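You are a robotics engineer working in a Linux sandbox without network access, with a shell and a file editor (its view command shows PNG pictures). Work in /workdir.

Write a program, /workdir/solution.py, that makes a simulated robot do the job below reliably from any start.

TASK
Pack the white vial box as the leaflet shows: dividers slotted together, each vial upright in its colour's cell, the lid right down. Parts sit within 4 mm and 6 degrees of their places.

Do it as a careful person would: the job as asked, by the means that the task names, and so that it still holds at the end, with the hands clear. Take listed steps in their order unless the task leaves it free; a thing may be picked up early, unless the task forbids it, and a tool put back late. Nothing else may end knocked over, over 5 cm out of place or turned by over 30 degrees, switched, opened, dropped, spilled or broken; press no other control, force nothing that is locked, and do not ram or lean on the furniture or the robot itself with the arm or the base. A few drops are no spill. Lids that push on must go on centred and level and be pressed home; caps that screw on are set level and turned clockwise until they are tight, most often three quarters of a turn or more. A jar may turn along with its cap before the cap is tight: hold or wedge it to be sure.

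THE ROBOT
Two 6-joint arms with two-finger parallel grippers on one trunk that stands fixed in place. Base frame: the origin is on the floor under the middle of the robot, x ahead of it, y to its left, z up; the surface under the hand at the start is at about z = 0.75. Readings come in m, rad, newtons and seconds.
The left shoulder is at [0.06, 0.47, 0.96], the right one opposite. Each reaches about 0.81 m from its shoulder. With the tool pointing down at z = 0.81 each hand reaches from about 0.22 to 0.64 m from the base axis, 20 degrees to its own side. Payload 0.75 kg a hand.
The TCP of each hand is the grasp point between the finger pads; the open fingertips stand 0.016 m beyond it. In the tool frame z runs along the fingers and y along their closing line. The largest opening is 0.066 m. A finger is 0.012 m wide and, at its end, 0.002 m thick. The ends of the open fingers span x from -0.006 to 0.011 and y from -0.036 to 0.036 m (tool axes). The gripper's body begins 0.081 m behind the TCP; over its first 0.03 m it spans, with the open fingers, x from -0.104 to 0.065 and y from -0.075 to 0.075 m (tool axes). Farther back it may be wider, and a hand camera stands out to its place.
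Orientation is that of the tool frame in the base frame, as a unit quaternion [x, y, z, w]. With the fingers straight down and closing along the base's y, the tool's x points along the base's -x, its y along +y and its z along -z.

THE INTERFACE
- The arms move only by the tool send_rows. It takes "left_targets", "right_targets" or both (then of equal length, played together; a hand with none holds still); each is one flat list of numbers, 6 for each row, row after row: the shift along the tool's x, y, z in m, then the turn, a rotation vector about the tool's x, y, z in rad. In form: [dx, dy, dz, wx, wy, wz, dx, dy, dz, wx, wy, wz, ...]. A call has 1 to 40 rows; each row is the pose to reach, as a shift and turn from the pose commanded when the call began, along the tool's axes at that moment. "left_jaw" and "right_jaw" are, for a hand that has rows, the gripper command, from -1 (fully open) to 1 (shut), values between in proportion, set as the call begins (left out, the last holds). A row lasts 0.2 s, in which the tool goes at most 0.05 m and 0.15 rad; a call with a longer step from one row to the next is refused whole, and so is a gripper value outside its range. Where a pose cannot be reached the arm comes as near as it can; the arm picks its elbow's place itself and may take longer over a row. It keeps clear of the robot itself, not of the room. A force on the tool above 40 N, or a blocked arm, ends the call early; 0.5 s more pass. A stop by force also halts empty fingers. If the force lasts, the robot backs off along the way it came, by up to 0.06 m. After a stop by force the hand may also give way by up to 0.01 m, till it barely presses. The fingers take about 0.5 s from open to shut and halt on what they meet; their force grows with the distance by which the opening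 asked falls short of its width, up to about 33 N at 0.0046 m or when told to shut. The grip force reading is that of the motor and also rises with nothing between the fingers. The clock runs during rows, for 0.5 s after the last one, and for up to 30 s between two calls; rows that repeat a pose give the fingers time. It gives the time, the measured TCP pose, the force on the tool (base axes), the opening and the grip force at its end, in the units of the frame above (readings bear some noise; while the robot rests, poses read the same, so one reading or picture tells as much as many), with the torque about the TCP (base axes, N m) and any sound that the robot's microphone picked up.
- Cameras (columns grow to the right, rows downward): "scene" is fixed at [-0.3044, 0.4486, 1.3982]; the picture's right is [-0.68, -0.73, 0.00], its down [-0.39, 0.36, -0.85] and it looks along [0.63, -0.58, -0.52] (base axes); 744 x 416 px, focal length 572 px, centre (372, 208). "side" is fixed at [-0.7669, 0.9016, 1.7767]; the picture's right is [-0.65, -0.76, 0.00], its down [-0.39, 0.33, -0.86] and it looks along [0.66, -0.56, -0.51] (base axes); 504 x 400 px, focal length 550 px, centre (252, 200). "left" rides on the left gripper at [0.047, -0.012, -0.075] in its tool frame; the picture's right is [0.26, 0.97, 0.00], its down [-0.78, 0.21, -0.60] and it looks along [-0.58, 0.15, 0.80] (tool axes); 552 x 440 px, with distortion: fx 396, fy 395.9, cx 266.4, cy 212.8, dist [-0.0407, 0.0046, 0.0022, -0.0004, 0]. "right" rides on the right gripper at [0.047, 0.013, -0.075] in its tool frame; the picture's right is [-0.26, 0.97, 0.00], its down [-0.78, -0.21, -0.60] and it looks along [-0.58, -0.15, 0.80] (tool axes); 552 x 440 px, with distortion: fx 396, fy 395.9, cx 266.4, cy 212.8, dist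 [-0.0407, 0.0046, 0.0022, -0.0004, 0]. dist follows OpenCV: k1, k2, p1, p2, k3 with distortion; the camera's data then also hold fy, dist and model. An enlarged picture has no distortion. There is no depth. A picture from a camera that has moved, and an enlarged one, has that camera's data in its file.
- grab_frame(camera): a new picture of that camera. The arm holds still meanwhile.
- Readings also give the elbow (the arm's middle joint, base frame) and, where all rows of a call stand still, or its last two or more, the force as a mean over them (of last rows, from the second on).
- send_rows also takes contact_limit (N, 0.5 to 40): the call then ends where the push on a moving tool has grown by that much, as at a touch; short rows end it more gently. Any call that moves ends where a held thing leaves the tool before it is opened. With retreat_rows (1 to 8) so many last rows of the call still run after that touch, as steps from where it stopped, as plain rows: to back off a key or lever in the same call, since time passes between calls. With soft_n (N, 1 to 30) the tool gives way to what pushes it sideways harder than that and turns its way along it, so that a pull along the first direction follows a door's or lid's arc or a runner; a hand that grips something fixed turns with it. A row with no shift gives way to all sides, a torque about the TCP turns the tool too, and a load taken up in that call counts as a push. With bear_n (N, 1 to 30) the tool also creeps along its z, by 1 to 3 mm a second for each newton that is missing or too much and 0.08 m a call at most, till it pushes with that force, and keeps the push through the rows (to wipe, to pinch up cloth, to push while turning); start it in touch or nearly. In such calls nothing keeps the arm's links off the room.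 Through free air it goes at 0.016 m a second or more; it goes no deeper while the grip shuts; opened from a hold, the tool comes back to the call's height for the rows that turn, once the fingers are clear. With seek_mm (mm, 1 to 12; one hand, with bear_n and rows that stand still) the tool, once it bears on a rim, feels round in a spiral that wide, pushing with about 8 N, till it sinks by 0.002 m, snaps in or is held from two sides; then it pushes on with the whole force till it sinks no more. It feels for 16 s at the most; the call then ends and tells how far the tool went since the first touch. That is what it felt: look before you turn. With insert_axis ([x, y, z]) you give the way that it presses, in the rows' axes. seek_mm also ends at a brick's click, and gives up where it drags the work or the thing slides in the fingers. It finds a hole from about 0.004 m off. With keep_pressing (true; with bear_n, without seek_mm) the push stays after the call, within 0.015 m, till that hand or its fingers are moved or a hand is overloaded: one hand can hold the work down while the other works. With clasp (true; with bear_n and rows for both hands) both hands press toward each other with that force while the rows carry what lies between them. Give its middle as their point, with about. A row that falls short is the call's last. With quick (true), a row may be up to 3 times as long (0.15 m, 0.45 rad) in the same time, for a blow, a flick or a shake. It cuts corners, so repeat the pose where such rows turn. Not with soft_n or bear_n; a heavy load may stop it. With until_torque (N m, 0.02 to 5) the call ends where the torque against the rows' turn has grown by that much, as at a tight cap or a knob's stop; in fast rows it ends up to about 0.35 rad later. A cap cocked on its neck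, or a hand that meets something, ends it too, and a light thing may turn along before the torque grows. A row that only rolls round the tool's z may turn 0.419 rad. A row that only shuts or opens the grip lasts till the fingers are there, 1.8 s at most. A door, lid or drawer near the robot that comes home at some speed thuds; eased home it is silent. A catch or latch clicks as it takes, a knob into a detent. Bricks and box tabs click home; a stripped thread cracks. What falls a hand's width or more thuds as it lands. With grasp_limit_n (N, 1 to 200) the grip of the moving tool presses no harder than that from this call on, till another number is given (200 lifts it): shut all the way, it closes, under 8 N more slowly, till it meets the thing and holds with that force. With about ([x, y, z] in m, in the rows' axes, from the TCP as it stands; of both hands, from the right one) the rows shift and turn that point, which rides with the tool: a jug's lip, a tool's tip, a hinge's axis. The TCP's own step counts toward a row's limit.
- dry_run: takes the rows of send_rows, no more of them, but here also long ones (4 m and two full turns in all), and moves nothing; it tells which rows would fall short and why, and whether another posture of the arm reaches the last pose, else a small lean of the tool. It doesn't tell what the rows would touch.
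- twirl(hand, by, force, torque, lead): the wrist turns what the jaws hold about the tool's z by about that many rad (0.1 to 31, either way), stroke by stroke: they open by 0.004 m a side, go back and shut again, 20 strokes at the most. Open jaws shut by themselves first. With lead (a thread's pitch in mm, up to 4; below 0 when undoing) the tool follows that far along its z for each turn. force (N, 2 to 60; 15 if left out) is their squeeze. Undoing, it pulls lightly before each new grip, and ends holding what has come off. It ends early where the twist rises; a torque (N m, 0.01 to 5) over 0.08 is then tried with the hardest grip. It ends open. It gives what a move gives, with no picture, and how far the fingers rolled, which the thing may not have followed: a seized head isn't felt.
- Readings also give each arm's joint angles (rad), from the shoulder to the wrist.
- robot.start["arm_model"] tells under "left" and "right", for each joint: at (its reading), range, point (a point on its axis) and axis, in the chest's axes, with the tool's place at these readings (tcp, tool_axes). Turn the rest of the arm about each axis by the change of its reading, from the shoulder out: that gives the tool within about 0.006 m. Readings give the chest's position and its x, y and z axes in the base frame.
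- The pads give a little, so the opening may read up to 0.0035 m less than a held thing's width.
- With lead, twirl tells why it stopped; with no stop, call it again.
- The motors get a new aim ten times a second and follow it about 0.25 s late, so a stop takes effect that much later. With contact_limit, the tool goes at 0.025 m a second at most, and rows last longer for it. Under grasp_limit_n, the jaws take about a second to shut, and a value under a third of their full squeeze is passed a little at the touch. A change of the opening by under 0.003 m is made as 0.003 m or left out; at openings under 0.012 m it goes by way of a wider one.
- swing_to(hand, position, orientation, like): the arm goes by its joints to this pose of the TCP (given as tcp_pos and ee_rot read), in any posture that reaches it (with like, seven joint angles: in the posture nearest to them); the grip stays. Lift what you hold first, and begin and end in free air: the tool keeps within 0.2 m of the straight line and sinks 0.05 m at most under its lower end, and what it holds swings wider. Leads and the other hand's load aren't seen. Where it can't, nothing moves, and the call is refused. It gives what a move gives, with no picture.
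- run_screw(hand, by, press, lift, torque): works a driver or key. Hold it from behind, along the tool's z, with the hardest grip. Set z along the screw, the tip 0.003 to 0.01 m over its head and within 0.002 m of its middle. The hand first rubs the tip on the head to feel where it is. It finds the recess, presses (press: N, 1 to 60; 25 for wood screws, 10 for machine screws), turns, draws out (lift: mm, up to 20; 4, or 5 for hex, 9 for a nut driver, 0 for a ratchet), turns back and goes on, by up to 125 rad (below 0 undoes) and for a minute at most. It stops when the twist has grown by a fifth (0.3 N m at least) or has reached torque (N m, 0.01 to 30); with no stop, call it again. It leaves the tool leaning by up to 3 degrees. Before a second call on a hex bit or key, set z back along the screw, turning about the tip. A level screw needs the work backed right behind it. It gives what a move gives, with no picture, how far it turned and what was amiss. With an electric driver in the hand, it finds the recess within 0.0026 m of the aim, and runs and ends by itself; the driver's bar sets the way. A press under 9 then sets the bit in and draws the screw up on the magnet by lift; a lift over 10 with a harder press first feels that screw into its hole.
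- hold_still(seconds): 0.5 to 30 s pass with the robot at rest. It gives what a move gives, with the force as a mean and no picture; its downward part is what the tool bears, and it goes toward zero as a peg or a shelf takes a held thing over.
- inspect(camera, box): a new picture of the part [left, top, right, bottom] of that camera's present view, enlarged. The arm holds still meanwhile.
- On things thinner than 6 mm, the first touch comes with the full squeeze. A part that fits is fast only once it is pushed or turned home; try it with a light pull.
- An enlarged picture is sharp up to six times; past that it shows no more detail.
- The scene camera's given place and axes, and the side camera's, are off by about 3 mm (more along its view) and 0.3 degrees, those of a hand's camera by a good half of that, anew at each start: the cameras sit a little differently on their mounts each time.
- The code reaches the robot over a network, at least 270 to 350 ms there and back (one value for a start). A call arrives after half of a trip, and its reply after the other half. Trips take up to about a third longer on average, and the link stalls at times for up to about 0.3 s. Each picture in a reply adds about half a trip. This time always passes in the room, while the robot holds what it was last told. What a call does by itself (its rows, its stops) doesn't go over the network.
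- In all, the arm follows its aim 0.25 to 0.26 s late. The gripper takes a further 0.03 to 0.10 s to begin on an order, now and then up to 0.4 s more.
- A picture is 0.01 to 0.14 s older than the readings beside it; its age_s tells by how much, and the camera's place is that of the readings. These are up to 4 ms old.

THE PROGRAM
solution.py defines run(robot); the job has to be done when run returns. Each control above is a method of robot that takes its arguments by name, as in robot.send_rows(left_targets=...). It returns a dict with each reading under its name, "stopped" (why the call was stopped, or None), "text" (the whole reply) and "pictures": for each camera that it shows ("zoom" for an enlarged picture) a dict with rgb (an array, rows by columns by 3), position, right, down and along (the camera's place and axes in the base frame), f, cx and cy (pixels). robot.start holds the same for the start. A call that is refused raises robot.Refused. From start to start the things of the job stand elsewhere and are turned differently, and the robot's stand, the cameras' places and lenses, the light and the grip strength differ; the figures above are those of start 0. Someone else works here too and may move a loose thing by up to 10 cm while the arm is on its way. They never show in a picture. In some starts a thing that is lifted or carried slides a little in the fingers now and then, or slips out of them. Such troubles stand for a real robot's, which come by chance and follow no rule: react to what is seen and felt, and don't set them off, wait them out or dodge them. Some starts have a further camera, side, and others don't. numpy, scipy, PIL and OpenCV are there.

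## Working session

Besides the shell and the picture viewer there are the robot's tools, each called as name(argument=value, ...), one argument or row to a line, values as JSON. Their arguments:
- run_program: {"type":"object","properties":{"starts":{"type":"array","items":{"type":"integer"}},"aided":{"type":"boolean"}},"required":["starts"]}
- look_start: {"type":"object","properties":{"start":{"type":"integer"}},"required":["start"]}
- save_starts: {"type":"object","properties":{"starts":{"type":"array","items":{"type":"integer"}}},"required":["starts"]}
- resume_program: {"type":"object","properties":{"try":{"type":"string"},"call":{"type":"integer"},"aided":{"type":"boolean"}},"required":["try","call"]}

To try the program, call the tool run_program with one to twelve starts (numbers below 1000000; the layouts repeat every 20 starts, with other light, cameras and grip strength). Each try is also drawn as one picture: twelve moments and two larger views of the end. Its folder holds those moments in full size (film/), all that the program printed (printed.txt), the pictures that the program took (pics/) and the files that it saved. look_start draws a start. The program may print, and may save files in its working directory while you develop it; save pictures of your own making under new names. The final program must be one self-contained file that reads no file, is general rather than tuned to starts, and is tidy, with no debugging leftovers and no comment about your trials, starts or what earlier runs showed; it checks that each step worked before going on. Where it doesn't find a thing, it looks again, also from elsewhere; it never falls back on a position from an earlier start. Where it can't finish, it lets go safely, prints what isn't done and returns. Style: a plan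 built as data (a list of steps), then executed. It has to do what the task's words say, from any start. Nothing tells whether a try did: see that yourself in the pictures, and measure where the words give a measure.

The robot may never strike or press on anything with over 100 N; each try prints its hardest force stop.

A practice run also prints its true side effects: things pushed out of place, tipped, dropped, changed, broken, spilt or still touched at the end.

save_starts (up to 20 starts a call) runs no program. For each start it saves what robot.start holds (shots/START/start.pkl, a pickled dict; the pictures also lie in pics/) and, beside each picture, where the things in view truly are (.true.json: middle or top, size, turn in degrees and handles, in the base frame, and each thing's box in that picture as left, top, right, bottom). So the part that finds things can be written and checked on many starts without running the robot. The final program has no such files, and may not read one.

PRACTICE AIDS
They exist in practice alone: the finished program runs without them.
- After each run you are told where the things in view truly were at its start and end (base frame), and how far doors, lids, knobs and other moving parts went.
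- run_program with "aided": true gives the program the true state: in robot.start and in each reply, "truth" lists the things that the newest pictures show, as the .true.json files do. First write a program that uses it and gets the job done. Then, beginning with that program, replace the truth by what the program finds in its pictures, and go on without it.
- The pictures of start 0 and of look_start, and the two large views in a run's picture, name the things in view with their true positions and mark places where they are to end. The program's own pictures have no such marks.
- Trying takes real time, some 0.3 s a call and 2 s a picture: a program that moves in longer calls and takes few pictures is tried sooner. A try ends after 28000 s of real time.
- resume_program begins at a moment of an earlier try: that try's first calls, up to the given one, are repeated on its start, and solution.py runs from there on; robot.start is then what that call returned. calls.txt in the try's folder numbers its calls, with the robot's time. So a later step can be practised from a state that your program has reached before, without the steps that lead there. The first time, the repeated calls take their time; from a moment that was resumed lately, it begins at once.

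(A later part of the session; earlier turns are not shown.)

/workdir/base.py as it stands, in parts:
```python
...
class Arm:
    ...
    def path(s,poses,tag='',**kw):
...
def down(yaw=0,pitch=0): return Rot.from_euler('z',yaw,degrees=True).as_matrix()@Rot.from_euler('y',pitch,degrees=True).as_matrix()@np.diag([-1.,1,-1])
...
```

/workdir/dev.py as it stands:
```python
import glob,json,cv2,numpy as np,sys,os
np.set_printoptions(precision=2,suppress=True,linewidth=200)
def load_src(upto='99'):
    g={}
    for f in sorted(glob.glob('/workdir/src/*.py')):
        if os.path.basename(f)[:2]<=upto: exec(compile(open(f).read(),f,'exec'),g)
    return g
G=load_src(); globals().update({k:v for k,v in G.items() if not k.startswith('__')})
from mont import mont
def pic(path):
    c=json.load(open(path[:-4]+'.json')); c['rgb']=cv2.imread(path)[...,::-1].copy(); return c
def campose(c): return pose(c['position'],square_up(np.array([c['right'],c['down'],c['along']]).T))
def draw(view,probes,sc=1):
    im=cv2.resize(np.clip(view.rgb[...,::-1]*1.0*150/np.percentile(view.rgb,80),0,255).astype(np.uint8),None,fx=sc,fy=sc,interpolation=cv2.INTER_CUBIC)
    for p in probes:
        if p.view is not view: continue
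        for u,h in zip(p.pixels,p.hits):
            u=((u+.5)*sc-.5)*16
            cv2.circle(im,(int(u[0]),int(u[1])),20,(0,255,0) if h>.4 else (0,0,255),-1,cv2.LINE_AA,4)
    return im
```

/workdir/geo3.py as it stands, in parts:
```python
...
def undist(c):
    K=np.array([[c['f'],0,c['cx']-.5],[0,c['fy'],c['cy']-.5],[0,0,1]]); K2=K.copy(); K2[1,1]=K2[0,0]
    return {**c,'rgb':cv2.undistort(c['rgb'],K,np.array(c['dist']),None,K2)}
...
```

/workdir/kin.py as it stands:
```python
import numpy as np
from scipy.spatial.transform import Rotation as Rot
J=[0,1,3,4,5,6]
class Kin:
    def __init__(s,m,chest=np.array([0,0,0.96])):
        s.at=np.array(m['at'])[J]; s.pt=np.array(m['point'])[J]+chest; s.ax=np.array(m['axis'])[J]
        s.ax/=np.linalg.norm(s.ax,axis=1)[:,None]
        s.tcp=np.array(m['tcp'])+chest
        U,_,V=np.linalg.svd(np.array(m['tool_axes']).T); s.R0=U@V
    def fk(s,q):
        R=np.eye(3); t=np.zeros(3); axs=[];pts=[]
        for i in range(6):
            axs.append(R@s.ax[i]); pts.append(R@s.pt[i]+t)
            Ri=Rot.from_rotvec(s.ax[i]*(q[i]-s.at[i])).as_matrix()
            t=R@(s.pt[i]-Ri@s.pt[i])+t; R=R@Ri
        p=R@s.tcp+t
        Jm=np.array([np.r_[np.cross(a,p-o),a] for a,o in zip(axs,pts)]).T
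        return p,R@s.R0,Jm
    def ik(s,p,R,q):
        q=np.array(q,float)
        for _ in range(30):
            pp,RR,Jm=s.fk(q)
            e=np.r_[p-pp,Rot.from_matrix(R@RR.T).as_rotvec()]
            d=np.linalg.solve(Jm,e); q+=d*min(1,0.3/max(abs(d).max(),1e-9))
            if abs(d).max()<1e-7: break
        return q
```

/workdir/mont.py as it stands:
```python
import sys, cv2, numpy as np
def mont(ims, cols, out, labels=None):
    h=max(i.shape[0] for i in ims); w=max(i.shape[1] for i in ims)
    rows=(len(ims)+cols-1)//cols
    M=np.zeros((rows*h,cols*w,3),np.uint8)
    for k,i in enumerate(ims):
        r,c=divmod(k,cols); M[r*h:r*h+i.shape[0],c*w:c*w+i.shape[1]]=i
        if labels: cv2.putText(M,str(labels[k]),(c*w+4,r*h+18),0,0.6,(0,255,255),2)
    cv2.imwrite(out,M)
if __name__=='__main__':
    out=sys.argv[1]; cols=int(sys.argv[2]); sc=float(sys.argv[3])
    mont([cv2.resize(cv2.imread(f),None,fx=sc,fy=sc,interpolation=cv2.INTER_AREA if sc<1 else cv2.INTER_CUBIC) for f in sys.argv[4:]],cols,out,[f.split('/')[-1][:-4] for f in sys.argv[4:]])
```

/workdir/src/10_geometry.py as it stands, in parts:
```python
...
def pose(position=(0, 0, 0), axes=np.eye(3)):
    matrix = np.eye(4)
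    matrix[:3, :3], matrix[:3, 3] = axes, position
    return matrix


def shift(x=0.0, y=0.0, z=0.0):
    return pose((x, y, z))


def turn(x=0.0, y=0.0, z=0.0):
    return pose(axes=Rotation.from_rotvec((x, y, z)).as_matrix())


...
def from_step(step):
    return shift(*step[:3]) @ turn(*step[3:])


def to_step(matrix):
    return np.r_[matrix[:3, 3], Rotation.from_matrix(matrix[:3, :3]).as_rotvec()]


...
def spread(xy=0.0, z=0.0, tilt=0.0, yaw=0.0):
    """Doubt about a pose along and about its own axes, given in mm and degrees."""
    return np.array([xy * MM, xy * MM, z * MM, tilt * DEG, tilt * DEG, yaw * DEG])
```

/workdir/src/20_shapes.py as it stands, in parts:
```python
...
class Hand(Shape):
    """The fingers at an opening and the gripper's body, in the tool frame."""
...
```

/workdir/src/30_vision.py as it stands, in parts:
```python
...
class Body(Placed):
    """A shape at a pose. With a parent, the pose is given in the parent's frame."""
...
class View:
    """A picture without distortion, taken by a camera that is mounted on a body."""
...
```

run_program(
  starts=[1,4,10,13],
  aided=true,
)

```text
start 1: the program ran to its end; ended at 303 s after 200 calls; force stops 0; side effects: none; picture: runs/008_start1/film.png
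truly, at the start (base frame, m): white vial box middle [0.419, -0.129, 0.778], turned -78.0 degrees; long card divider middle [0.365, -0.325, 0.78], turned -69.0 degrees; short card divider middle [0.288, -0.305, 0.78], turned -69.0 degrees; short card divider middle [0.312, -0.367, 0.78], turned -69.0 degrees; short card divider middle [0.335, -0.429, 0.78], turned -69.0 degrees; white box lid middle [0.473, -0.29, 0.78], turned -18.0 degrees; red sealed vial middle [0.422, 0.165, 0.793], turned -90.0 degrees; red sealed vial middle [0.358, 0.115, 0.793], turned -90.0 degrees; yellow sealed vial middle [0.358, 0.215, 0.793], turned -90.0 degrees; yellow sealed vial middle [0.422, 0.065, 0.793], turned -90.0 degrees; green sealed vial middle [0.322, -0.125, 0.789], turned -166.0 degrees; green sealed vial middle [0.422, 0.215, 0.793], turned -90.0 degrees; blue sealed vial middle [0.422, 0.115, 0.793], turned -90.0 degrees; blue sealed vial middle [0.358, 0.165, 0.793], turned -90.0 degrees; vial stand middle [0.39, 0.14, 0.761], turned -90.0 degrees; divider holder middle [0.382, -0.34, 0.759], turned -69.0 degrees
truly, at the end (base frame, m): white vial box middle [0.419, -0.129, 0.778], turned -78.0 degrees; long card divider middle [0.365, -0.325, 0.78], turned -69.0 degrees; short card divider middle [0.288, -0.305, 0.78], turned -69.0 degrees; short card divider middle [0.312, -0.367, 0.78], turned -69.0 degrees; short card divider middle [0.335, -0.429, 0.78], turned -69.0 degrees; white box lid middle [0.473, -0.29, 0.78], turned -18.0 degrees; red sealed vial middle [0.422, 0.165, 0.793], turned -90.0 degrees; red sealed vial middle [0.358, 0.115, 0.793], turned -90.0 degrees; yellow sealed vial middle [0.358, 0.215, 0.793], turned -90.0 degrees; yellow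 sealed vial middle [0.422, 0.065, 0.793], turned -90.0 degrees; green sealed vial middle [0.322, -0.125, 0.789], turned -166.0 degrees; green sealed vial middle [0.422, 0.215, 0.793], turned -90.0 degrees; blue sealed vial middle [0.422, 0.115, 0.793], turned -90.0 degrees; blue sealed vial middle [0.358, 0.165, 0.793], turned -90.0 degrees; divider holder middle [0.382, -0.34, 0.759], turned -69.0 degrees; vial stand middle [0.39, 0.14, 0.761], turned -90.0 degrees

start 4: the program ran to its end; ended at 308 s after 200 calls; force stops 0; side effects: none; picture: runs/008_start4/film.png
truly, at the start (base frame, m): white vial box middle [0.367, -0.06, 0.778], turned -107.0 degrees; long card divider middle [0.322, -0.275, 0.78], turned -84.0 degrees; short card divider middle [0.253, -0.235, 0.78], turned -84.0 degrees; short card divider middle [0.26, -0.301, 0.78], turned -84.0 degrees; short card divider middle [0.266, -0.367, 0.78], turned -84.0 degrees; white box lid middle [0.422, -0.276, 0.78], turned -106.0 degrees; red sealed vial middle [0.372, 0.215, 0.793], turned -90.0 degrees; red sealed vial middle [0.308, 0.165, 0.793], turned -90.0 degrees; yellow sealed vial middle [0.308, 0.265, 0.793], turned -90.0 degrees; yellow sealed vial middle [0.306, 0.04, 0.789], turned 103.0 degrees; green sealed vial middle [0.308, 0.115, 0.793], turned -90.0 degrees; green sealed vial middle [0.35, 0.366, 0.789], turned -157.0 degrees; blue sealed vial middle [0.372, 0.165, 0.793], turned -90.0 degrees; blue sealed vial middle [0.308, 0.215, 0.793], turned -90.0 degrees; vial stand middle [0.34, 0.19, 0.761], turned -90.0 degrees; vial box leaflet middle [0.589, 0.204, 0.883], turned -96.0 degrees
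truly, at the end (base frame, m): white vial box middle [0.367, -0.06, 0.778], turned -107.0 degrees; long card divider middle [0.322, -0.275, 0.78], turned -84.0 degrees; short card divider middle [0.253, -0.235, 0.78], turned -84.0 degrees; short card divider middle [0.26, -0.301, 0.78], turned -84.0 degrees; short card divider middle [0.266, -0.367, 0.78], turned -84.0 degrees; white box lid middle [0.422, -0.276, 0.78], turned -106.0 degrees; red sealed vial middle [0.372, 0.215, 0.793], turned -90.0 degrees; red sealed vial middle [0.308, 0.165, 0.793], turned -90.0 degrees; yellow sealed vial middle [0.308, 0.265, 0.793], turned -90.0 degrees; yellow sealed vial middle [0.306, 0.04, 0.789], turned 103.0 degrees; green sealed vial middle [0.308, 0.115, 0.793], turned -90.0 degrees; green sealed vial middle [0.35, 0.366, 0.789], turned -157.0 degrees; blue sealed vial middle [0.372, 0.165, 0.793], turned -90.0 degrees; blue sealed vial middle [0.308, 0.215, 0.793], turned -90.0 degrees; divider holder middle [0.334, -0.294, 0.759], turned -84.0 degrees; vial stand middle [0.34, 0.19, 0.761], turned -90.0 degrees

start 10: the program ran to its end; ended at 304 s after 200 calls; force stops 0; side effects: none; picture: runs/008_start10/film.png
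truly, at the start (base frame, m): white vial box middle [0.368, 0.0, 0.778], turned -108.0 degrees; long card divider middle [0.336, -0.219, 0.78], turned -85.0 degrees; short card divider middle [0.267, -0.18, 0.78], turned -85.0 degrees; short card divider middle [0.274, -0.245, 0.78], turned -85.0 degrees; white box lid middle [0.464, -0.231, 0.78], turned 33.0 degrees; red sealed vial middle [0.372, 0.265, 0.793], turned -90.0 degrees; red sealed vial middle [0.308, 0.215, 0.793], turned -90.0 degrees; yellow sealed vial middle [0.308, 0.315, 0.793], turned -90.0 degrees; yellow sealed vial middle [0.372, 0.165, 0.793], turned -90.0 degrees; green sealed vial middle [0.279, 0.109, 0.789], turned -152.0 degrees; green sealed vial middle [0.369, 0.354, 0.789], turned 104.0 degrees; blue sealed vial middle [0.372, 0.215, 0.793], turned -90.0 degrees; blue sealed vial middle [0.308, 0.265, 0.793], turned -90.0 degrees; divider holder middle [0.348, -0.238, 0.759], turned -85.0 degrees; vial cap middle [0.554, -0.093, 0.782], turned -90.0 degrees; vial cap middle [0.554, -0.05, 0.782], turned -90.0 degrees
truly, at the end (base frame, m): white vial box middle [0.368, 0.0, 0.778], turned -108.0 degrees; long card divider middle [0.336, -0.219, 0.78], turned -85.0 degrees; short card divider middle [0.267, -0.18, 0.78], turned -85.0 degrees; short card divider middle [0.274, -0.245, 0.78], turned -85.0 degrees; short card divider middle [0.28, -0.311, 0.78], turned -85.0 degrees; white box lid middle [0.464, -0.231, 0.78], turned 33.0 degrees; red sealed vial middle [0.372, 0.265, 0.793], turned -90.0 degrees; red sealed vial middle [0.308, 0.215, 0.793], turned -90.0 degrees; yellow sealed vial middle [0.308, 0.315, 0.793], turned -90.0 degrees; yellow sealed vial middle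 [0.372, 0.165, 0.793], turned -90.0 degrees; green sealed vial middle [0.279, 0.109, 0.789], turned -152.0 degrees; green sealed vial middle [0.369, 0.354, 0.789], turned 104.0 degrees; blue sealed vial middle [0.372, 0.215, 0.793], turned -90.0 degrees; blue sealed vial middle [0.308, 0.265, 0.793], turned -90.0 degrees; vial stand middle [0.34, 0.24, 0.761], turned -90.0 degrees; divider holder middle [0.348, -0.238, 0.759], turned -85.0 degrees

start 13: the program ran to its end; ended at 303 s after 200 calls; force stops 0; side effects: none; picture: runs/008_start13/film.png
truly, at the start (base frame, m): white vial box middle [0.416, -0.093, 0.778], turned -84.0 degrees; long card divider middle [0.365, -0.322, 0.78], turned -84.0 degrees; short card divider middle [0.296, -0.283, 0.78], turned -84.0 degrees; short card divider middle [0.303, -0.348, 0.78], turned -84.0 degrees; short card divider middle [0.31, -0.414, 0.78], turned -84.0 degrees; white box lid middle [0.506, -0.373, 0.779], turned 118.0 degrees; red sealed vial middle [0.422, 0.165, 0.793], turned -90.0 degrees; red sealed vial middle [0.358, 0.115, 0.793], turned -90.0 degrees; yellow sealed vial middle [0.358, 0.215, 0.793], turned -90.0 degrees; yellow sealed vial middle [0.422, 0.065, 0.793], turned -90.0 degrees; green sealed vial middle [0.317, -0.092, 0.789], turned 111.0 degrees; green sealed vial middle [0.422, 0.215, 0.793], turned -90.0 degrees; blue sealed vial middle [0.422, 0.115, 0.793], turned -90.0 degrees; blue sealed vial middle [0.358, 0.165, 0.793], turned -90.0 degrees; vial stand middle [0.39, 0.14, 0.761], turned -90.0 degrees; vial box leaflet middle [0.613, 0.178, 0.883], turned -91.0 degrees
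truly, at the end (base frame, m): white vial box middle [0.416, -0.093, 0.778], turned -84.0 degrees; long card divider middle [0.365, -0.322, 0.78], turned -84.0 degrees; short card divider middle [0.296, -0.283, 0.78], turned -84.0 degrees; short card divider middle [0.303, -0.348, 0.78], turned -84.0 degrees; short card divider middle [0.31, -0.414, 0.78], turned -84.0 degrees; white box lid middle [0.506, -0.373, 0.779], turned 118.0 degrees; red sealed vial middle [0.422, 0.165, 0.793], turned -90.0 degrees; red sealed vial middle [0.358, 0.115, 0.793], turned -90.0 degrees; yellow sealed vial middle [0.358, 0.215, 0.793], turned -90.0 degrees; yellow sealed vial middle [0.422, 0.065, 0.793], turned -90.0 degrees; green sealed vial middle [0.317, -0.092, 0.789], turned 111.0 degrees; green sealed vial middle [0.422, 0.215, 0.793], turned -90.0 degrees; blue sealed vial middle [0.422, 0.115, 0.793], turned -90.0 degrees; blue sealed vial middle [0.358, 0.165, 0.793], turned -90.0 degrees; divider holder middle [0.377, -0.34, 0.759], turned -84.0 degrees; vial stand middle [0.39, 0.14, 0.761], turned -90.0 degrees
```

```bash
ls /workdir/runs
```

```text
002_start10
003_start19
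004_start10
005_start1
006_start13
006_start16
007_start1
008_start1
008_start10
008_start13
008_start4
```

```bash
cd /workdir && for r in runs/008_*; do echo $r; ls -l --time-style=full-iso $r | awk '{print $7,$9}' | head -8; ls -l --time-style=full-iso $r/pics | awk '{print $7,$9}' | sed -n '2p;$p'; done; head -20 runs/008_start1/calls.txt; cat runs/008_start1/printed.txt | head
```

```text
runs/008_start1
 
04:51:34.376914683 cal.pkl
00:00:00.000000000 calls.txt
04:51:49.372914010 film
00:00:00.000000000 film.png
04:51:32.197798159 pics
04:45:39.413626449 printed.txt
04:45:38.818892312 solution.py
00:00:00.000000000 000_left.json
00:00:00.000000000 234_zoom.png
runs/008_start10
 
04:51:25.788915069 cal.pkl
00:00:00.000000000 calls.txt
04:51:40.464914410 film
00:00:00.000000000 film.png
04:51:23.287872985 pics
04:45:38.416650495 printed.txt
04:45:37.673705396 solution.py
00:00:00.000000000 000_left.json
00:00:00.000000000 234_zoom.png
runs/008_start13
 
04:51:28.424914951 cal.pkl
00:00:00.000000000 calls.txt
04:51:43.200914287 film
00:00:00.000000000 film.png
04:51:25.872070070 pics
04:45:39.671093290 printed.txt
04:45:39.219758483 solution.py
00:00:00.000000000 000_left.json
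00:00:00.000000000 234_zoom.png
runs/008_start4
 
04:51:31.908914794 cal.pkl
00:00:00.000000000 calls.txt
04:51:48.104914067 film
00:00:00.000000000 film.png
04:51:29.925399767 pics
04:45:37.232406987 printed.txt
04:45:36.493003000 solution.py
00:00:00.000000000 000_left.json
00:00:00.000000000 233_zoom.png
1 2.0 s swing_to
2 3.3 s swing_to
3 5.1 s send_rows
4 7.1 s send_rows
5 7.4 s inspect
6 9.3 s send_rows
7 11.3 s send_rows
8 11.7 s inspect
9 13.1 s swing_to
10 14.9 s send_rows
11 16.9 s send_rows
12 17.2 s inspect
13 19.2 s send_rows
14 21.2 s send_rows
15 21.5 s inspect
16 24.0 s swing_to
17 25.8 s send_rows
18 27.8 s send_rows
19 28.1 s inspect
20 30.1 s send_rows
```

```bash
cd /workdir && cat > cal1.py <<'E'
from dev import *
import pickle
from geo3 import undist
res={}
for st in(1,4,10,13):
    d=pickle.load(open(f'runs/008_start{st}/cal.pkl','rb')); s0=d['start']
    B=shift(*d['box']['centre'][:2],.75)@turn(z=d['box']['yaw']*DEG)
    mounts={}
    for h in('left','right'):
        T=pose(s0[h+'_tcp_pos'],Rotation.from_quat(s0[h+'_ee_rot']).as_matrix()); c=s0['pictures'][h]
        M=inv(T)@campose(c)
        v=View(undist(c),Body(None,M),np.eye(4)); b=Body(Hand(.066),np.eye(4),spread(2,2.5,.15,.15)); fit([v],[b],100)
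        mounts[h]=inv(b.place)@M; print(h,to_step(b.place)/spread(1,1,1,1),b.support)
    ims=[];L=[]
    for o in d['out']:
        h=o['side']; r=o['r']; T=pose(r[h+'_tcp_pos'],Rotation.from_quat(r[h+'_ee_rot']).as_matrix())
        hand=Body(Hand(.066),T,seen=False)
        v=View(o['pic'],hand,mounts[h])
        # coarse: orange label centroid, then fit
        best=None
        hsv=cv2.cvtColor(v.rgb,cv2.COLOR_RGB2HSV)
        for dx,dy in [(0,0)]+[(a,b) for a in(-.012,0,.012) for b in(-.012,0,.012) if a or b]:
            b=Body(BOX,shift(dx,dy,0)@B,spread(6,6,2,2)); fit([v],[b,hand],60)
            b.doubt=spread(3,3,2,2); pr=fit([v],[b,hand],30)
            if best is None or b.support>best[0].support: best=(b,pr)
            if b.support>.72: break
        b,pr=best
        L.append(dict(side=h,cmd=o['cmd'],dir=o['dir'],q=o['q'],T=T,rel=inv(T)@b.place,err=b.error,sup=b.support,f=r[h+'_ft_force']))
        ims.append(cv2.resize(draw(v,pr),(276,221)))
    res[st]=dict(L=L,B=B,model=s0['arm_model'],mounts=mounts)
    print(st,np.round([l['sup'] for l in L],2))
    mont(ims[::2],7,f'v/c{st}.png')
pickle.dump(res,open('cal1.pkl','wb'))
E
time python3 cal1.py
```

```text
left [-0.27  2.26  0.3   0.   -0.   -0.01] 0.9977774868500635
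right [ 2.17  0.78 -1.38 -0.03 -0.01  0.08] 0.9792055628692972
1 [0.81 0.77 0.73 0.74 0.78 0.77 0.78 0.72 0.75 0.73 0.74 0.69 0.68 0.71 0.77 0.77 0.72 0.74 0.79 0.78 0.77 0.76 0.72 0.74 0.77 0.77 0.71 0.73 0.86 0.85 0.88 0.88 0.8  0.81 0.8  0.8  0.81 0.81 0.83
 0.83 0.79 0.77 0.8  0.76 0.82 0.82 0.82 0.8  0.83 0.8  0.83 0.87 0.77 0.78 0.88 0.85]
left [-0.81 -1.81  1.87  0.08 -0.   -0.12] 0.9682920951063654
right [-1.55  0.09  0.83  0.02  0.   -0.06] 0.9979628207648045
4 [0.83 0.83 0.82 0.83 0.82 0.8  0.82 0.79 0.8  0.81 0.72 0.76 0.78 0.82 0.82 0.82 0.82 0.79 0.82 0.82 0.86 0.86 0.82 0.74 0.78 0.82 0.78 0.79 0.81 0.82 0.81 0.81 0.8  0.81 0.84 0.84 0.85 0.84 0.82
 0.82 0.74 0.73 0.78 0.79 0.8  0.8  0.75 0.74 0.81 0.8  0.78 0.78 0.81 0.81 0.79 0.84]
left [-1.69  1.12  0.78  0.03 -0.   -0.04] 0.9874272603535953
right [ 0.48 -0.18 -2.12 -0.03  0.01  0.05] 0.9962175423927102
10 [0.8  0.78 0.76 0.78 0.8  0.79 0.76 0.77 0.73 0.73 0.67 0.67 0.72 0.74 0.79 0.79 0.77 0.76 0.83 0.85 0.79 0.73 0.8  0.8  0.85 0.84 0.8  0.8  0.69 0.73 0.79 0.79 0.66 0.67 0.81 0.81 0.73 0.75 0.8
 0.74 0.73 0.79 0.82 0.82 0.79 0.77 0.79 0.78 0.8  0.79 0.72 0.71 0.78 0.79 0.8  0.76]
left [-3.12  0.65  2.03  0.01 -0.01 -0.01] 0.9952693627273465
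right [ 0.97 -0.41  0.37  0.01  0.03  0.01] 0.9565794745218622
13 [0.86 0.87 0.76 0.77 0.81 0.81 0.8  0.8  0.74 0.75 0.75 0.72 0.76 0.77 0.81 0.82 0.8  0.78 0.8  0.8  0.76 0.75 0.74 0.73 0.82 0.83 0.73 0.77 0.74 0.73 0.81 0.76 0.79 0.81 0.81 0.82 0.77 0.77 0.78
 0.73 0.73 0.73 0.71 0.73 0.75 0.77 0.73 0.74 0.8  0.8  0.76 0.76 0.76 0.8  0.8  0.82]
real	2m23.709s
user	3m0.074s
sys	0m8.447s
```

```bash
cd /workdir && cat > cal2.py <<'E'
from dev import *
import pickle
from kin import Kin
from scipy.optimize import least_squares
res=pickle.load(open('cal1.pkl','rb'))
S=spread(1,1,1,1)
for st,d in res.items():
    for h in('right','left'):
        k=Kin(d['model'][h]); L=[l for l in d['L'] if l['side']==h]
        print(st,h)
        for a,b in list(zip(L[::2],L[1::2]))[:7 if st in(1,4) else 0]:
            row=[]
            for l in(a,b):
                Tt=d['B']@inv(l['rel']); q=k.ik(Tt[:3,3],Tt[:3,:3],l['q']); row.append((q-l['q'])*1e3)
            print(np.round(a['q'],2),'true-read',np.round((row[0]+row[1])/2),'hyst',np.round((row[0]-row[1])*a['dir']), 'mid',np.round((a['q']+b['q']-2*a['cmd'])*500),'half',np.round((b['q']-a['q'])*a['dir']*500,1))
        print('err',np.mean([l['err'] for l in L],0)/S)
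E
python3 cal2.py
```

```text
1 right
[0.77 0.24 1.4  0.18 1.46 0.72] true-read [ 13. -12.  16.  -7. -26.  25.] hyst [ 1.  0. -1.  0. -0. -2.] mid [-3. 19.  6.  0.  4. -2.] half [ 4.2 12.7 11.1  4.6  3.8  5.4]
[ 0.93  0.45  1.43 -0.05  1.23  1.11] true-read [ 13. -10.  14.  -8. -28.  27.] hyst [0. 1. 2. 1. 1. 1.] mid [-0. 24.  7.  3.  5. -5.] half [ 4.  14.   3.8  1.2  2.9  6.1]
[ 0.92  0.64  1.14 -0.28  1.71 -0.68] true-read [ 11.  -7.  12.  -6. -18.  27.] hyst [ 0. -4. -7. -0.  7.  1.] mid [-1. 20. 13.  2. -3.  0.] half [ 4.2 12.   5.7 -0.2  5.   5.3]
[ 0.98  0.62  1.06 -0.21  1.35  2.54] true-read [ 12. -12.  17. -11. -28.  29.] hyst [ 1.  0.  1. -1.  1.  2.] mid [ 1. 25.  6.  0.  3.  3.] half [ 4.3 17.   2.2 -0.2  3.4  7.4]
[ 1.02  0.17  1.59 -0.11  1.12  2.13] true-read [ 16. -10.  11. -13. -24.  32.] hyst [ 0.  1.  2.  0. -1. -1.] mid [ 0. 17. 11. -2.  1.  2.] half [4.5 9.7 3.5 0.9 1.5 2.7]
[ 0.89  0.58  1.26 -0.12  1.57  0.13] true-read [ 12.  -8.  13.  -6. -21.  27.] hyst [ 0.  0. -0.  1. -1. -1.] mid [ 1. 23. 11.  1. -2.  3.] half [ 5.9 12.7  8.7  2.1  2.6  2.2]
[ 0.72  0.67  1.16 -0.02  1.58 -0.66] true-read [ 13. -11.  21. -12. -25.  27.] hyst [-1. -1. -1.  4.  2. -1.] mid [-1. 21. 12. -2. -6. -1.] half [ 2.6 13.4  4.2  4.1  3.1  4.5]
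err [0.17 0.14 0.26 0.11 0.17 0.09]
1 left
[0.98 0.75 0.8  0.33 1.41 0.64] true-read [-16. -20.  36.  49. -23.  18.] hyst [ 0.  0.  2.  0. -1.  1.] mid [-0. 22. 15. -2.  0. -1.] half [ 4.7 13.3  9.5  2.4 -0.6  3.2]
[ 1.07  0.69  0.94 -0.2   1.28 -1.36] true-read [-17. -18.  29.  48. -19.  25.] hyst [0. 2. 4. 0. 4. 1.] mid [-1. 25. 12.  1. -1. -3.] half [ 4.8 12.7  5.6  1.1 -1.   4.1]
[ 1.    0.72  1.13 -0.06  1.06 -0.55] true-read [-18. -16.  30.  50. -24.  21.] hyst [-1.  1. -0.  3. -1.  2.] mid [ 1. 20. 16.  1. -1. -0.] half [ 5.8 11.6  9.2  1.5  4.3  4.4]
[ 1.19  0.65  1.03 -0.34  1.31 -0.29] true-read [-15. -20.  34.  45. -22.  30.] hyst [-1.  2.  4. -1. -3. -2.] mid [ 1. 21. 14.  3. -0. -2.] half [ 3.6 14.8 11.1  1.1 -1.9  1.3]
[ 1.22  0.48  1.39 -0.47  0.97 -0.8 ] true-read [-16. -16.  27.  44. -20.  31.] hyst [-0.  0.  0.  2.  0.  1.] mid [-1. 19. 11.  6.  1. -5.] half [ 5.  11.   9.8 -0.3 -1.5  8.9]
[ 1.09  0.64  1.23 -0.08  0.94 -0.15] true-read [-16. -16.  29.  46. -23.  26.] hyst [ 1.  0.  1. -2.  0.  4.] mid [-1. 20. 16.  1. -2. -3.] half [ 4.2 16.  12.6  2.7  5.2  5.5]
[ 1.13  1.01  0.64 -0.08  1.03  1.92] true-read [-16. -23.  45.  46. -31.  25.] hyst [ 0. -2. -4. -1.  3.  1.] mid [ 0. 23. 16.  1. -6.  1.] half [ 4.4 16.9  7.1 -1.2 -1.9  6.2]
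err [0.23 0.14 0.24 0.13 0.12 0.09]
4 right
[0.97 0.3  1.32 0.16 1.45 0.93] true-read [  2.  11. -10. -22.  23.  32.] hyst [-1.  1.  2.  2. -0.  2.] mid [ 0. 16. 14. -2. -2.  1.] half [ 4.8 13.4 10.   0.4  2.5  3.2]
[ 1.1   0.56  1.25 -0.06  1.3   1.28] true-read [  1.  16. -21. -21.  31.  34.] hyst [-0. -1.  2.  0. -1.  2.] mid [ 1. 21. 13.  1. -4. -2.] half [ 2.6 15.7  3.9  3.5  1.2  6.9]
[ 1.07  0.76  0.92 -0.24  1.84 -0.56] true-read [  1.  10. -11. -23.  21.  33.] hyst [ 1. -5. -8.  0.  8. -1.] mid [-1. 20. 14.  4. -4. -1.] half [ 3.1 15.2 10.   4.6  2.8  3.2]
[ 1.12  0.81  0.71 -0.22  1.54  2.64] true-read [  1.  22. -35. -18.  37.  29.] hyst [-0.  2. -2.  4.  2. -2.] mid [-1. 32. -8.  4.  9. -6.] half [ 1.8 10.9 10.2  3.4  0.6  2.8]
[ 1.21  0.31  1.39 -0.16  1.21  2.32] true-read [  0.  14. -15. -18.  27.  32.] hyst [ 0. -4. -7.  0.  7.  2.] mid [-1. 19. 10.  3.  3. -3.] half [ 3.8 11.5  7.2  3.4  3.5  6.3]
[ 1.05  0.67  1.09 -0.09  1.66  0.27] true-read [  2.  17. -25. -23.  34.  33.] hyst [-1. -4. 10. -0.  8.  3.] mid [ 1. 23. 11. -1. -1.  1.] half [ 4.4 14.4  6.5  1.7 -0.4  7.9]
[ 0.88  0.72  1.08  0.01  1.62 -0.5 ] true-read [  2.  18. -28. -22.  34.  35.] hyst [ 0.  2.  3.  0. -3.  0.] mid [ 2. 26.  4. -0. -2. -1.] half [ 3.9 13.8  8.2  1.8  1.8  3.7]
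err [0.16 0.13 0.25 0.11 0.18 0.09]
4 left
[1.07 0.36 1.36 0.11 1.37 0.34] true-read [ 29.  20. -17. -90.  17.  17.] hyst [-1. -1.  2. -2. -1. -1.] mid [ 1. 19. 10. -2.  1. -1.] half [ 5.3 15.1  4.4  0.7  2.7  3.9]
[ 0.9   0.66  1.08  0.28  1.31 -0.7 ] true-read [ 27.  19. -23. -88.  19.  17.] hyst [-0.  1. -0.  0.  1.  2.] mid [ 1. 27.  4. -2.  5.  2.] half [ 3.1 12.2 10.2  1.3 -0.5  7.6]
[ 1.25  0.59  1.08 -0.09  1.2   1.7 ] true-read [ 26.  25. -28. -89.  27.  11.] hyst [ 1. -2.  4. -1. -2.  2.] mid [-1. 24.  9.  4.  5. -1.] half [ 5.4 13.9  6.9  0.1  3.1  7.6]
[ 1.36  0.53  1.35 -0.36  1.24  0.6 ] true-read [ 26.  25. -23. -89.  25.  10.] hyst [-1. -2. -4. -1.  5. -0.] mid [-0. 21. 11.  2. -1. -2.] half [ 4.  10.2  5.2  1.4  4.5  5.2]
[ 1.23  0.82  0.88 -0.16  1.52  0.82] true-read [ 25.  33. -43. -90.  34.   7.] hyst [ 0. -1.  5.  1.  4. -1.] mid [ 0. 25. 11.  3.  1.  1.] half [ 5.6 16.   2.1  3.2 -3.8  6.6]
[ 1.21  0.73  0.78 -0.1   1.58  0.82] true-read [ 27.  35. -45. -90.  34.   8.] hyst [ 0. -5.  9.  1. -7. -1.] mid [ 1. 26.  3.  1.  2.  3.] half [ 3.4 13.3  1.8  1.6  0.7  6.5]
[ 1.21  0.51  1.11 -0.27  1.59 -0.65] true-read [ 26.  18. -19. -86.  21.   7.] hyst [-0.  0. -1.  0. -2.  1.] mid [ 1. 25.  4.  1.  3.  1.] half [ 4.8 12.8 10.5  3.6  3.2  5.3]
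err [0.17 0.14 0.25 0.11 0.16 0.1 ]
10 right
err [0.18 0.14 0.25 0.11 0.17 0.09]
10 left
err [0.19 0.13 0.28 0.12 0.17 0.09]
13 right
err [0.16 0.13 0.25 0.11 0.18 0.09]
13 left
err [0.22 0.15 0.28 0.13 0.14 0.09]
```

View /workdir/v/c4.png

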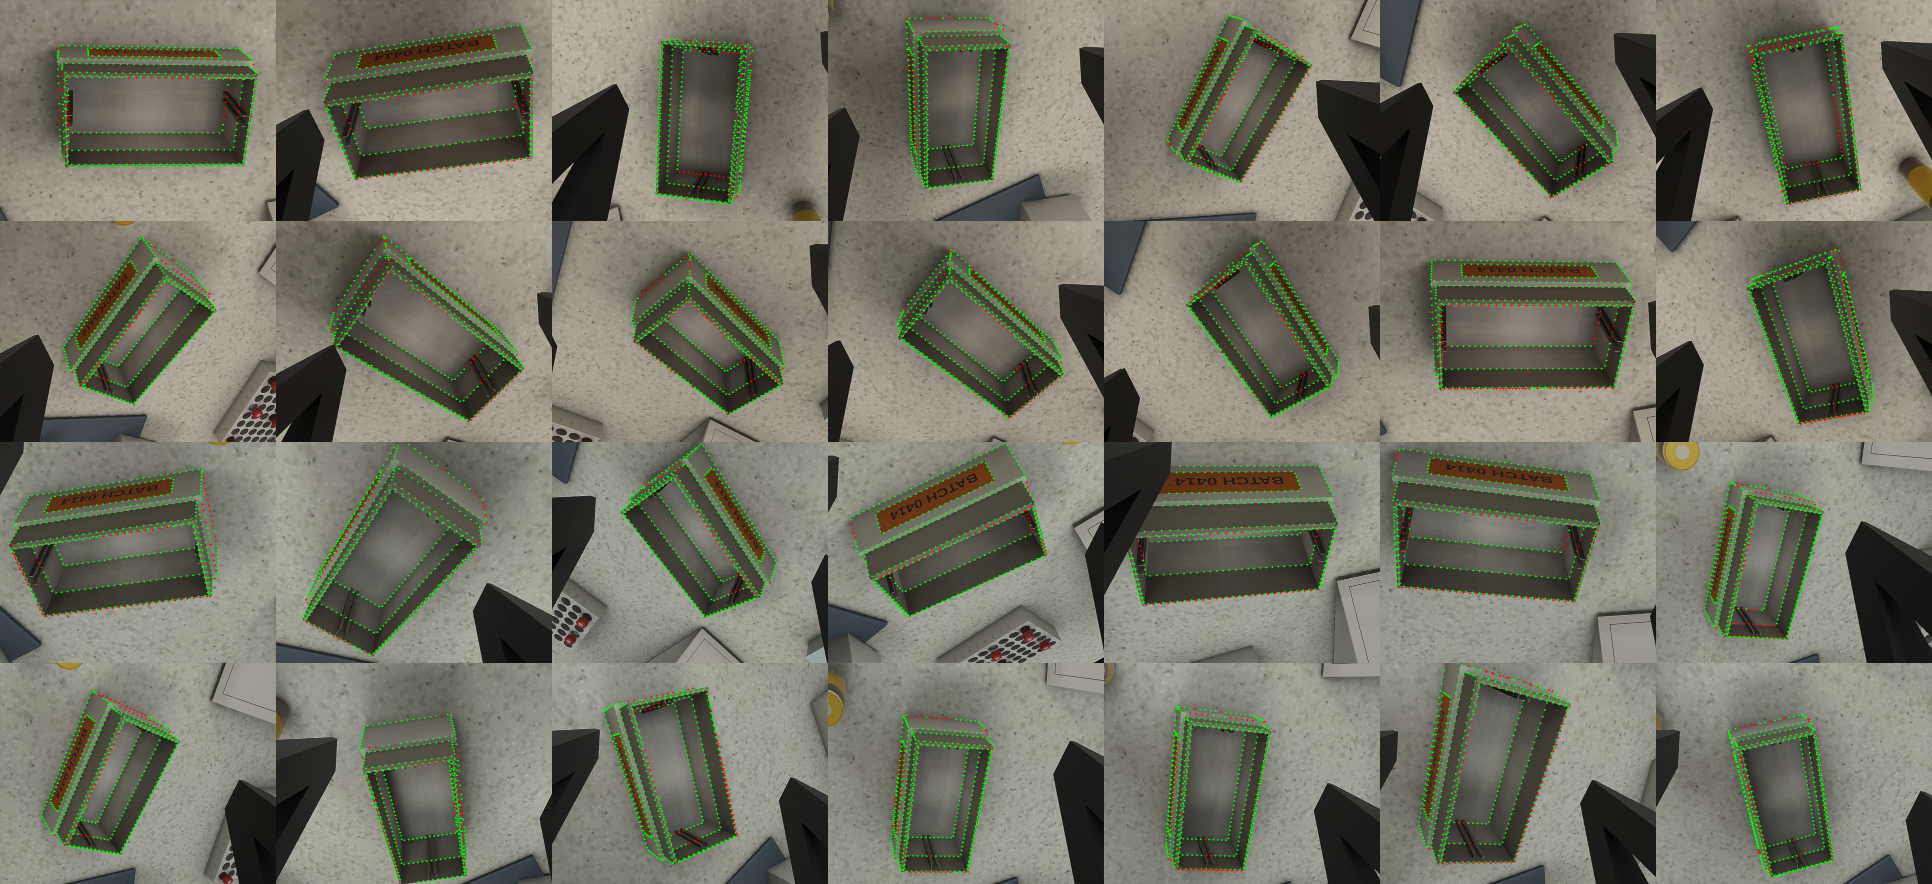

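```bash
cd /workdir && cat > cal3.py <<'E'
from dev import *
import pickle
from kin import Kin
from scipy.optimize import least_squares
res=pickle.load(open('cal1.pkl','rb'))
S=spread(1,1,1,1)
def grav(k,q):
    p,R,Jm=k.fk(q); w=p-R[:,2]*.2; 
    # lever of wrist point and of hand for each joint
    Jw=Jm[:3]+np.cross(Jm[3:].T,w-p).T; Jh=Jm[:3]+np.cross(Jm[3:].T,-R[:,2]*.11-R[:,0]*.01).T
    return Jw[2],Jh[2]
for mode in('off','off+mount','off+mount+sag','all'):
  print(mode)
  for st,d in res.items():
    ks={h:Kin(d['model'][h]) for h in('right','left')}
    def f(x,ret=False):
        B=d['B']@shift(x[0],x[1])@turn(z=x[2]); r=[x[:2]/.0004,[x[2]/.005]]; E={'right':[],'left':[]}
        for i,h in enumerate(ks):
            y=x[3+i*18:21+i*18]; k=ks[h]
            r+=[y[:6]/.05,y[6:9]/(.0005 if mode=='all' else 1e-6),y[9:12]/(.004 if mode!='off' else 1e-6),y[12:18]/(.05 if mode in('all','off+mount+sag') else 1e-6)]
            for l in d['L']:
                if l['side']!=h: continue
                gw,gh=grav(k,l['q']); p,R,_=k.fk(l['q']+y[:6]+y[12:18]*gh*np.array([0,1,1,1,1,0]))
                e=to_step(inv(B)@pose(p,R)@from_step(y[6:12])@l['rel']); E[h].append(e/S); r.append(e/np.hypot(l['err'],spread(.1,.1,.03,.03)))
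        return E if ret else np.concatenate(r)
    o=least_squares(f,np.zeros(39),x_scale=1e-3,loss='soft_l1',max_nfev=12); E=f(o.x,True)
    for i,h in enumerate(ks):
        y=o.x[3+i*18:21+i*18]; print(st,h[0],'rms',np.sqrt(np.mean(np.square(E[h]),0)),np.round(y[:6]*1e3),np.round(y[6:12]/S,2),np.round(y[13:17]*1e3))
E
time python3 cal3.py
```

```text
off
1 r rms [1.35 0.64 0.63 0.23 0.26 0.11] [ -2.   2.  -5.  -7. -15.  11.] [ 0.  0.  0. -0.  0.  0.] [0. 0. 0. 0.]
1 l rms [1.19 0.85 1.17 0.6  0.16 0.12] [-19.   2.  -5.  38.  -8.  20.] [-0.  0.  0.  0. -0. -0.] [-0.  0.  0.  0.]
4 r rms [0.85 1.35 0.39 0.3  0.31 0.1 ] [ -2.   0.   5. -17.  15.  21.] [-0. -0. -0.  0.  0.  0.] [-0. -0. -0. -0.]
4 l rms [1.79 1.46 2.44 0.95 1.67 0.18] [  6.   3.   2. -56.   1.  -2.] [-0. -0.  0. -0. -0. -0.] [-0. -0.  0. -0.]
10 r rms [0.55 0.72 0.66 0.21 0.16 0.26] [ 2. -5.  1. -7. 22. 32.] [ 0. -0. -0.  0.  0.  0.] [ 0.  0. -0. -0.]
10 l rms [0.48 0.39 0.35 0.08 0.14 0.05] [ 0. -2.  4. -2. 18. 13.] [-0.  0. -0. -0. -0. -0.] [ 0. -0.  0. -0.]
13 r rms [1.01 0.35 0.37 0.19 0.28 0.07] [  6.   7.  -5. -30.  -9.  29.] [-0.  0. -0. -0. -0. -0.] [ 0. -0.  0. -0.]
13 l rms [0.61 0.38 0.58 0.1  0.18 0.07] [ 14.   2.  -1. -36. -25. -26.] [ 0. -0. -0.  0.  0.  0.] [ 0. -0. -0. -0.]
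off+mount
1 r rms [0.88 0.42 0.8  0.35 0.2  0.11] [ -1.   1.  -6.  -6. -13.   7.] [ 0.    0.    0.   -0.17  0.24  0.39] [-0.  0. -0.  0.]
1 l rms [1.8  1.61 2.45 1.03 0.31 0.27] [-11.   1.  -4.  26.  -6.  13.] [ 0.   -0.    0.    0.12 -0.3  -0.75] [-0.  0. -0.  0.]
4 r rms [0.54 0.32 0.54 0.11 0.35 0.1 ] [  3.   8.  -7. -18.  19.  20.] [-0.    0.    0.    0.03 -0.03  1.12] [ 0.  0.  0. -0.]
4 l rms [1.98 1.67 2.57 0.63 0.4  0.22] [  37.   15.   -2. -102.   10.   11.] [-0.   -0.    0.    0.07 -0.27 -0.57] [-0. -0.  0. -0.]
10 r rms [0.48 0.45 0.58 0.2  0.13 0.07] [ 3. -4. -1. -9. 21. 40.] [-0.   -0.   -0.    0.02  0.09 -0.03] [-0. -0. -0. -0.]
10 l rms [0.46 0.41 0.34 0.08 0.12 0.05] [ 0. -2.  3. -2. 19. 18.] [ 0.    0.   -0.   -0.07 -0.03  0.29] [-0. -0. -0. -0.]
13 r rms [0.42 0.35 0.38 0.09 0.23 0.07] [  8.   6.  -2. -30.  -7.  25.] [ 0.    0.    0.   -0.21 -0.33  0.64] [ 0. -0.  0. -0.]
13 l rms [0.52 0.32 0.57 0.09 0.14 0.07] [ 16.  -0.   3. -37. -27. -21.] [-0.   -0.   -0.    0.03  0.08  0.42] [ 0. -0. -0.  0.]
off+mount+sag
1 r rms [0.45 0.36 0.65 0.15 0.12 0.05] [  4.   1.  -4. -11. -16.   8.] [ 0.    0.    0.   -0.16  0.28  0.45] [-1.  2. -0.  0.]
1 l rms [0.91 0.58 0.72 0.13 0.13 0.2 ] [-21.   2.  -4.  44.  -6.  13.] [ 0.    0.    0.    0.15 -0.17 -0.71] [-1.  1. -0.  0.]
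4 r rms [0.53 0.34 0.55 0.13 0.39 0.11] [  4.   8.  -7. -17.  19.  21.] [-0.    0.    0.    0.02 -0.03  1.13] [ 1.  1.  1. -1.]
4 l rms [3.19 1.55 2.23 0.55 0.42 0.21] [  38.   12.   -3. -100.    8.   11.] [-0.   -0.    0.    0.18 -0.04 -0.61] [-5. -0.  3. -0.]
10 r rms [0.48 0.46 0.57 0.2  0.14 0.06] [ 4. -6. -5. -9. 22. 32.] [-0.   -0.   -0.   -0.01  0.08  0.48] [ -3. -16.  -8.  -1.]
10 l rms [0.46 0.42 0.33 0.08 0.12 0.05] [ 1. -3.  0. -3. 19. 14.] [ 0.    0.   -0.   -0.05 -0.04  0.04] [-3. -9. -6.  0.]
13 r rms [0.48 0.31 0.35 0.14 0.2  0.06] [  5.   5.  -2. -28.  -9.  14.] [ 0.    0.    0.   -0.05 -0.26  0.78] [-0. -0.  1. -1.]
13 l rms [0.59 0.39 0.61 0.14 0.21 0.06] [ 15.   3.  -4. -37. -24. -12.] [-0.   -0.   -0.    0.1   0.02  0.67] [-1.  1. -2.  0.]
all
1 r rms [0.51 0.45 0.66 0.14 0.21 0.05] [ -1.   2.  -5.  -9. -14.  10.] [ 1.19  0.92 -0.07 -0.1   0.01  0.54] [-1.  2. -0. -0.]
1 l rms [0.89 0.86 0.96 0.17 0.23 0.66] [-18.  -1.  -4.  41.  -5.  15.] [ 0.28  0.97  2.3   0.32 -0.19 -0.83] [ 0.  1. -0.  0.]
4 r rms [0.75 0.96 0.79 0.79 0.4  0.24] [-5.  2.  7. -6. 10.  6.] [ 1.16 -1.01 -2.37  0.24 -0.1   0.34] [-1. -2.  0.  0.]
4 l rms [3.74 3.45 5.56 2.24 3.05 0.71] [ -8.  -0.   1. -19.   2.  -4.] [-0.47  0.78 -0.06 -0.27  0.02  0.21] [ 0. -0.  0. -0.]
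10 r rms [1.05 1.28 1.11 0.33 0.37 0.96] [-8. -1.  4. -3.  9.  6.] [ 0.69 -0.68 -2.51  0.14  0.08  0.37] [ 1. -1.  0. -0.]
10 l rms [0.86 0.67 0.55 0.2  0.18 0.11] [-5.  0.  5. -2. 10.  2.] [-0.11  0.8  -1.51  0.02  0.08 -0.11] [ 0. -2.  0. -0.]
13 r rms [0.51 0.32 0.35 0.3  0.23 0.09] [  4.   4.  -1. -25.  -9.  11.] [ 0.3   0.34  0.5   0.21 -0.29  0.59] [-1.  0.  0. -1.]
13 l rms [0.72 0.78 0.61 0.22 0.19 0.07] [ 14.   6.  -6. -34. -22. -10.] [-0.62 -1.48 -2.29 -0.2   0.03  0.57] [-4.  2. -1.  0.]
real	4m14.693s
user	4m30.342s
sys	0m0.124s
```

```bash
cd /workdir && cat base.py kin.py > solution.py; cat >> solution.py <<'E'
def run(robot):
    s='right'; k=Kin(robot.start['arm_model'][s]); a=Arm(robot,s); out=[]
    def q_of(r): return k.ik(np.array(r[s+'_tcp_pos']),Rot.from_quat(r[s+'_ee_rot']).as_matrix(),np.array(r[s+'_joint angles'])[J])
    q=k.ik(np.array([.37,-.15,.95]),down(),k.at); p,R,_=k.fk(q)
    robot.swing_to(hand=s,position=list(map(float,p)),orientation=list(map(float,Rot.from_matrix(R).as_quat()))); a.p,a.R=p,R
    def go(tag,ds):
        r=a.path([k.fk(q+d)[:2] for d in ds]); out.append((tag,ds[-1]+q,q_of(r),np.array(r[s+'_joint angles'])[J],r['time_s'],r[s+'_ft_force']))
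    one=np.array([1,1,-1,1,1,1])*1e-3
    for x in list(range(2,70,2))+list(range(70,0,-2)): go('stair',[one*x])
    h=np.array([6,15,11,5,7,7])*1e-3
    for trial in range(12):
        c=one*(trial%4)*1.5
        amps=[1.5,-1.4,1.3,-1.2,1.1,-1,.9,-.8,.7,-.6,.5,-.4,.3,0]
        rep=1 if trial<4 else 2
        if trial>=8: amps=[2.5,-2.3,2.1,-1.9,1.7,-1.6]+amps+[0]; rep=1
        go('dither%d'%(trial//4),[c+h*x*np.sign(one) for x in amps for _ in range(rep)])
    pickle.dump(out,open('fr.pkl','wb'))
E
```

```text
(no output)
```

run_program(
  starts=[1],
)

```text
start 1: the program ran to its end; ended at 132 s after 82 calls; force stops 0; side effects: none; picture: runs/009_start1/film.png
truly, at the start (base frame, m): white vial box middle [0.419, -0.129, 0.778], turned -78.0 degrees; long card divider middle [0.365, -0.325, 0.78], turned -69.0 degrees; short card divider middle [0.288, -0.305, 0.78], turned -69.0 degrees; short card divider middle [0.312, -0.367, 0.78], turned -69.0 degrees; short card divider middle [0.335, -0.429, 0.78], turned -69.0 degrees; white box lid middle [0.473, -0.29, 0.78], turned -18.0 degrees; red sealed vial middle [0.422, 0.165, 0.793], turned -90.0 degrees; red sealed vial middle [0.358, 0.115, 0.793], turned -90.0 degrees; yellow sealed vial middle [0.358, 0.215, 0.793], turned -90.0 degrees; yellow sealed vial middle [0.422, 0.065, 0.793], turned -90.0 degrees; green sealed vial middle [0.322, -0.125, 0.789], turned -166.0 degrees; green sealed vial middle [0.422, 0.215, 0.793], turned -90.0 degrees; blue sealed vial middle [0.422, 0.115, 0.793], turned -90.0 degrees; blue sealed vial middle [0.358, 0.165, 0.793], turned -90.0 degrees; vial stand middle [0.39, 0.14, 0.761], turned -90.0 degrees; divider holder middle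 [0.382, -0.34, 0.759], turned -69.0 degrees
truly, at the end (base frame, m): white vial box middle [0.419, -0.129, 0.778], turned -78.0 degrees; long card divider middle [0.365, -0.325, 0.78], turned -69.0 degrees; short card divider middle [0.288, -0.305, 0.78], turned -69.0 degrees; short card divider middle [0.312, -0.367, 0.78], turned -69.0 degrees; short card divider middle [0.335, -0.429, 0.78], turned -69.0 degrees; white box lid middle [0.473, -0.29, 0.78], turned -18.0 degrees; red sealed vial middle [0.422, 0.165, 0.793], turned -90.0 degrees; red sealed vial middle [0.358, 0.115, 0.793], turned -90.0 degrees; yellow sealed vial middle [0.358, 0.215, 0.793], turned -90.0 degrees; yellow sealed vial middle [0.422, 0.065, 0.793], turned -90.0 degrees; green sealed vial middle [0.322, -0.125, 0.789], turned -166.0 degrees; green sealed vial middle [0.422, 0.215, 0.793], turned -90.0 degrees; blue sealed vial middle [0.422, 0.115, 0.793], turned -90.0 degrees; blue sealed vial middle [0.358, 0.165, 0.793], turned -90.0 degrees; divider holder middle [0.382, -0.34, 0.759], turned -69.0 degrees; vial cap middle [0.604, -0.15, 0.782], turned -90.0 degrees
```

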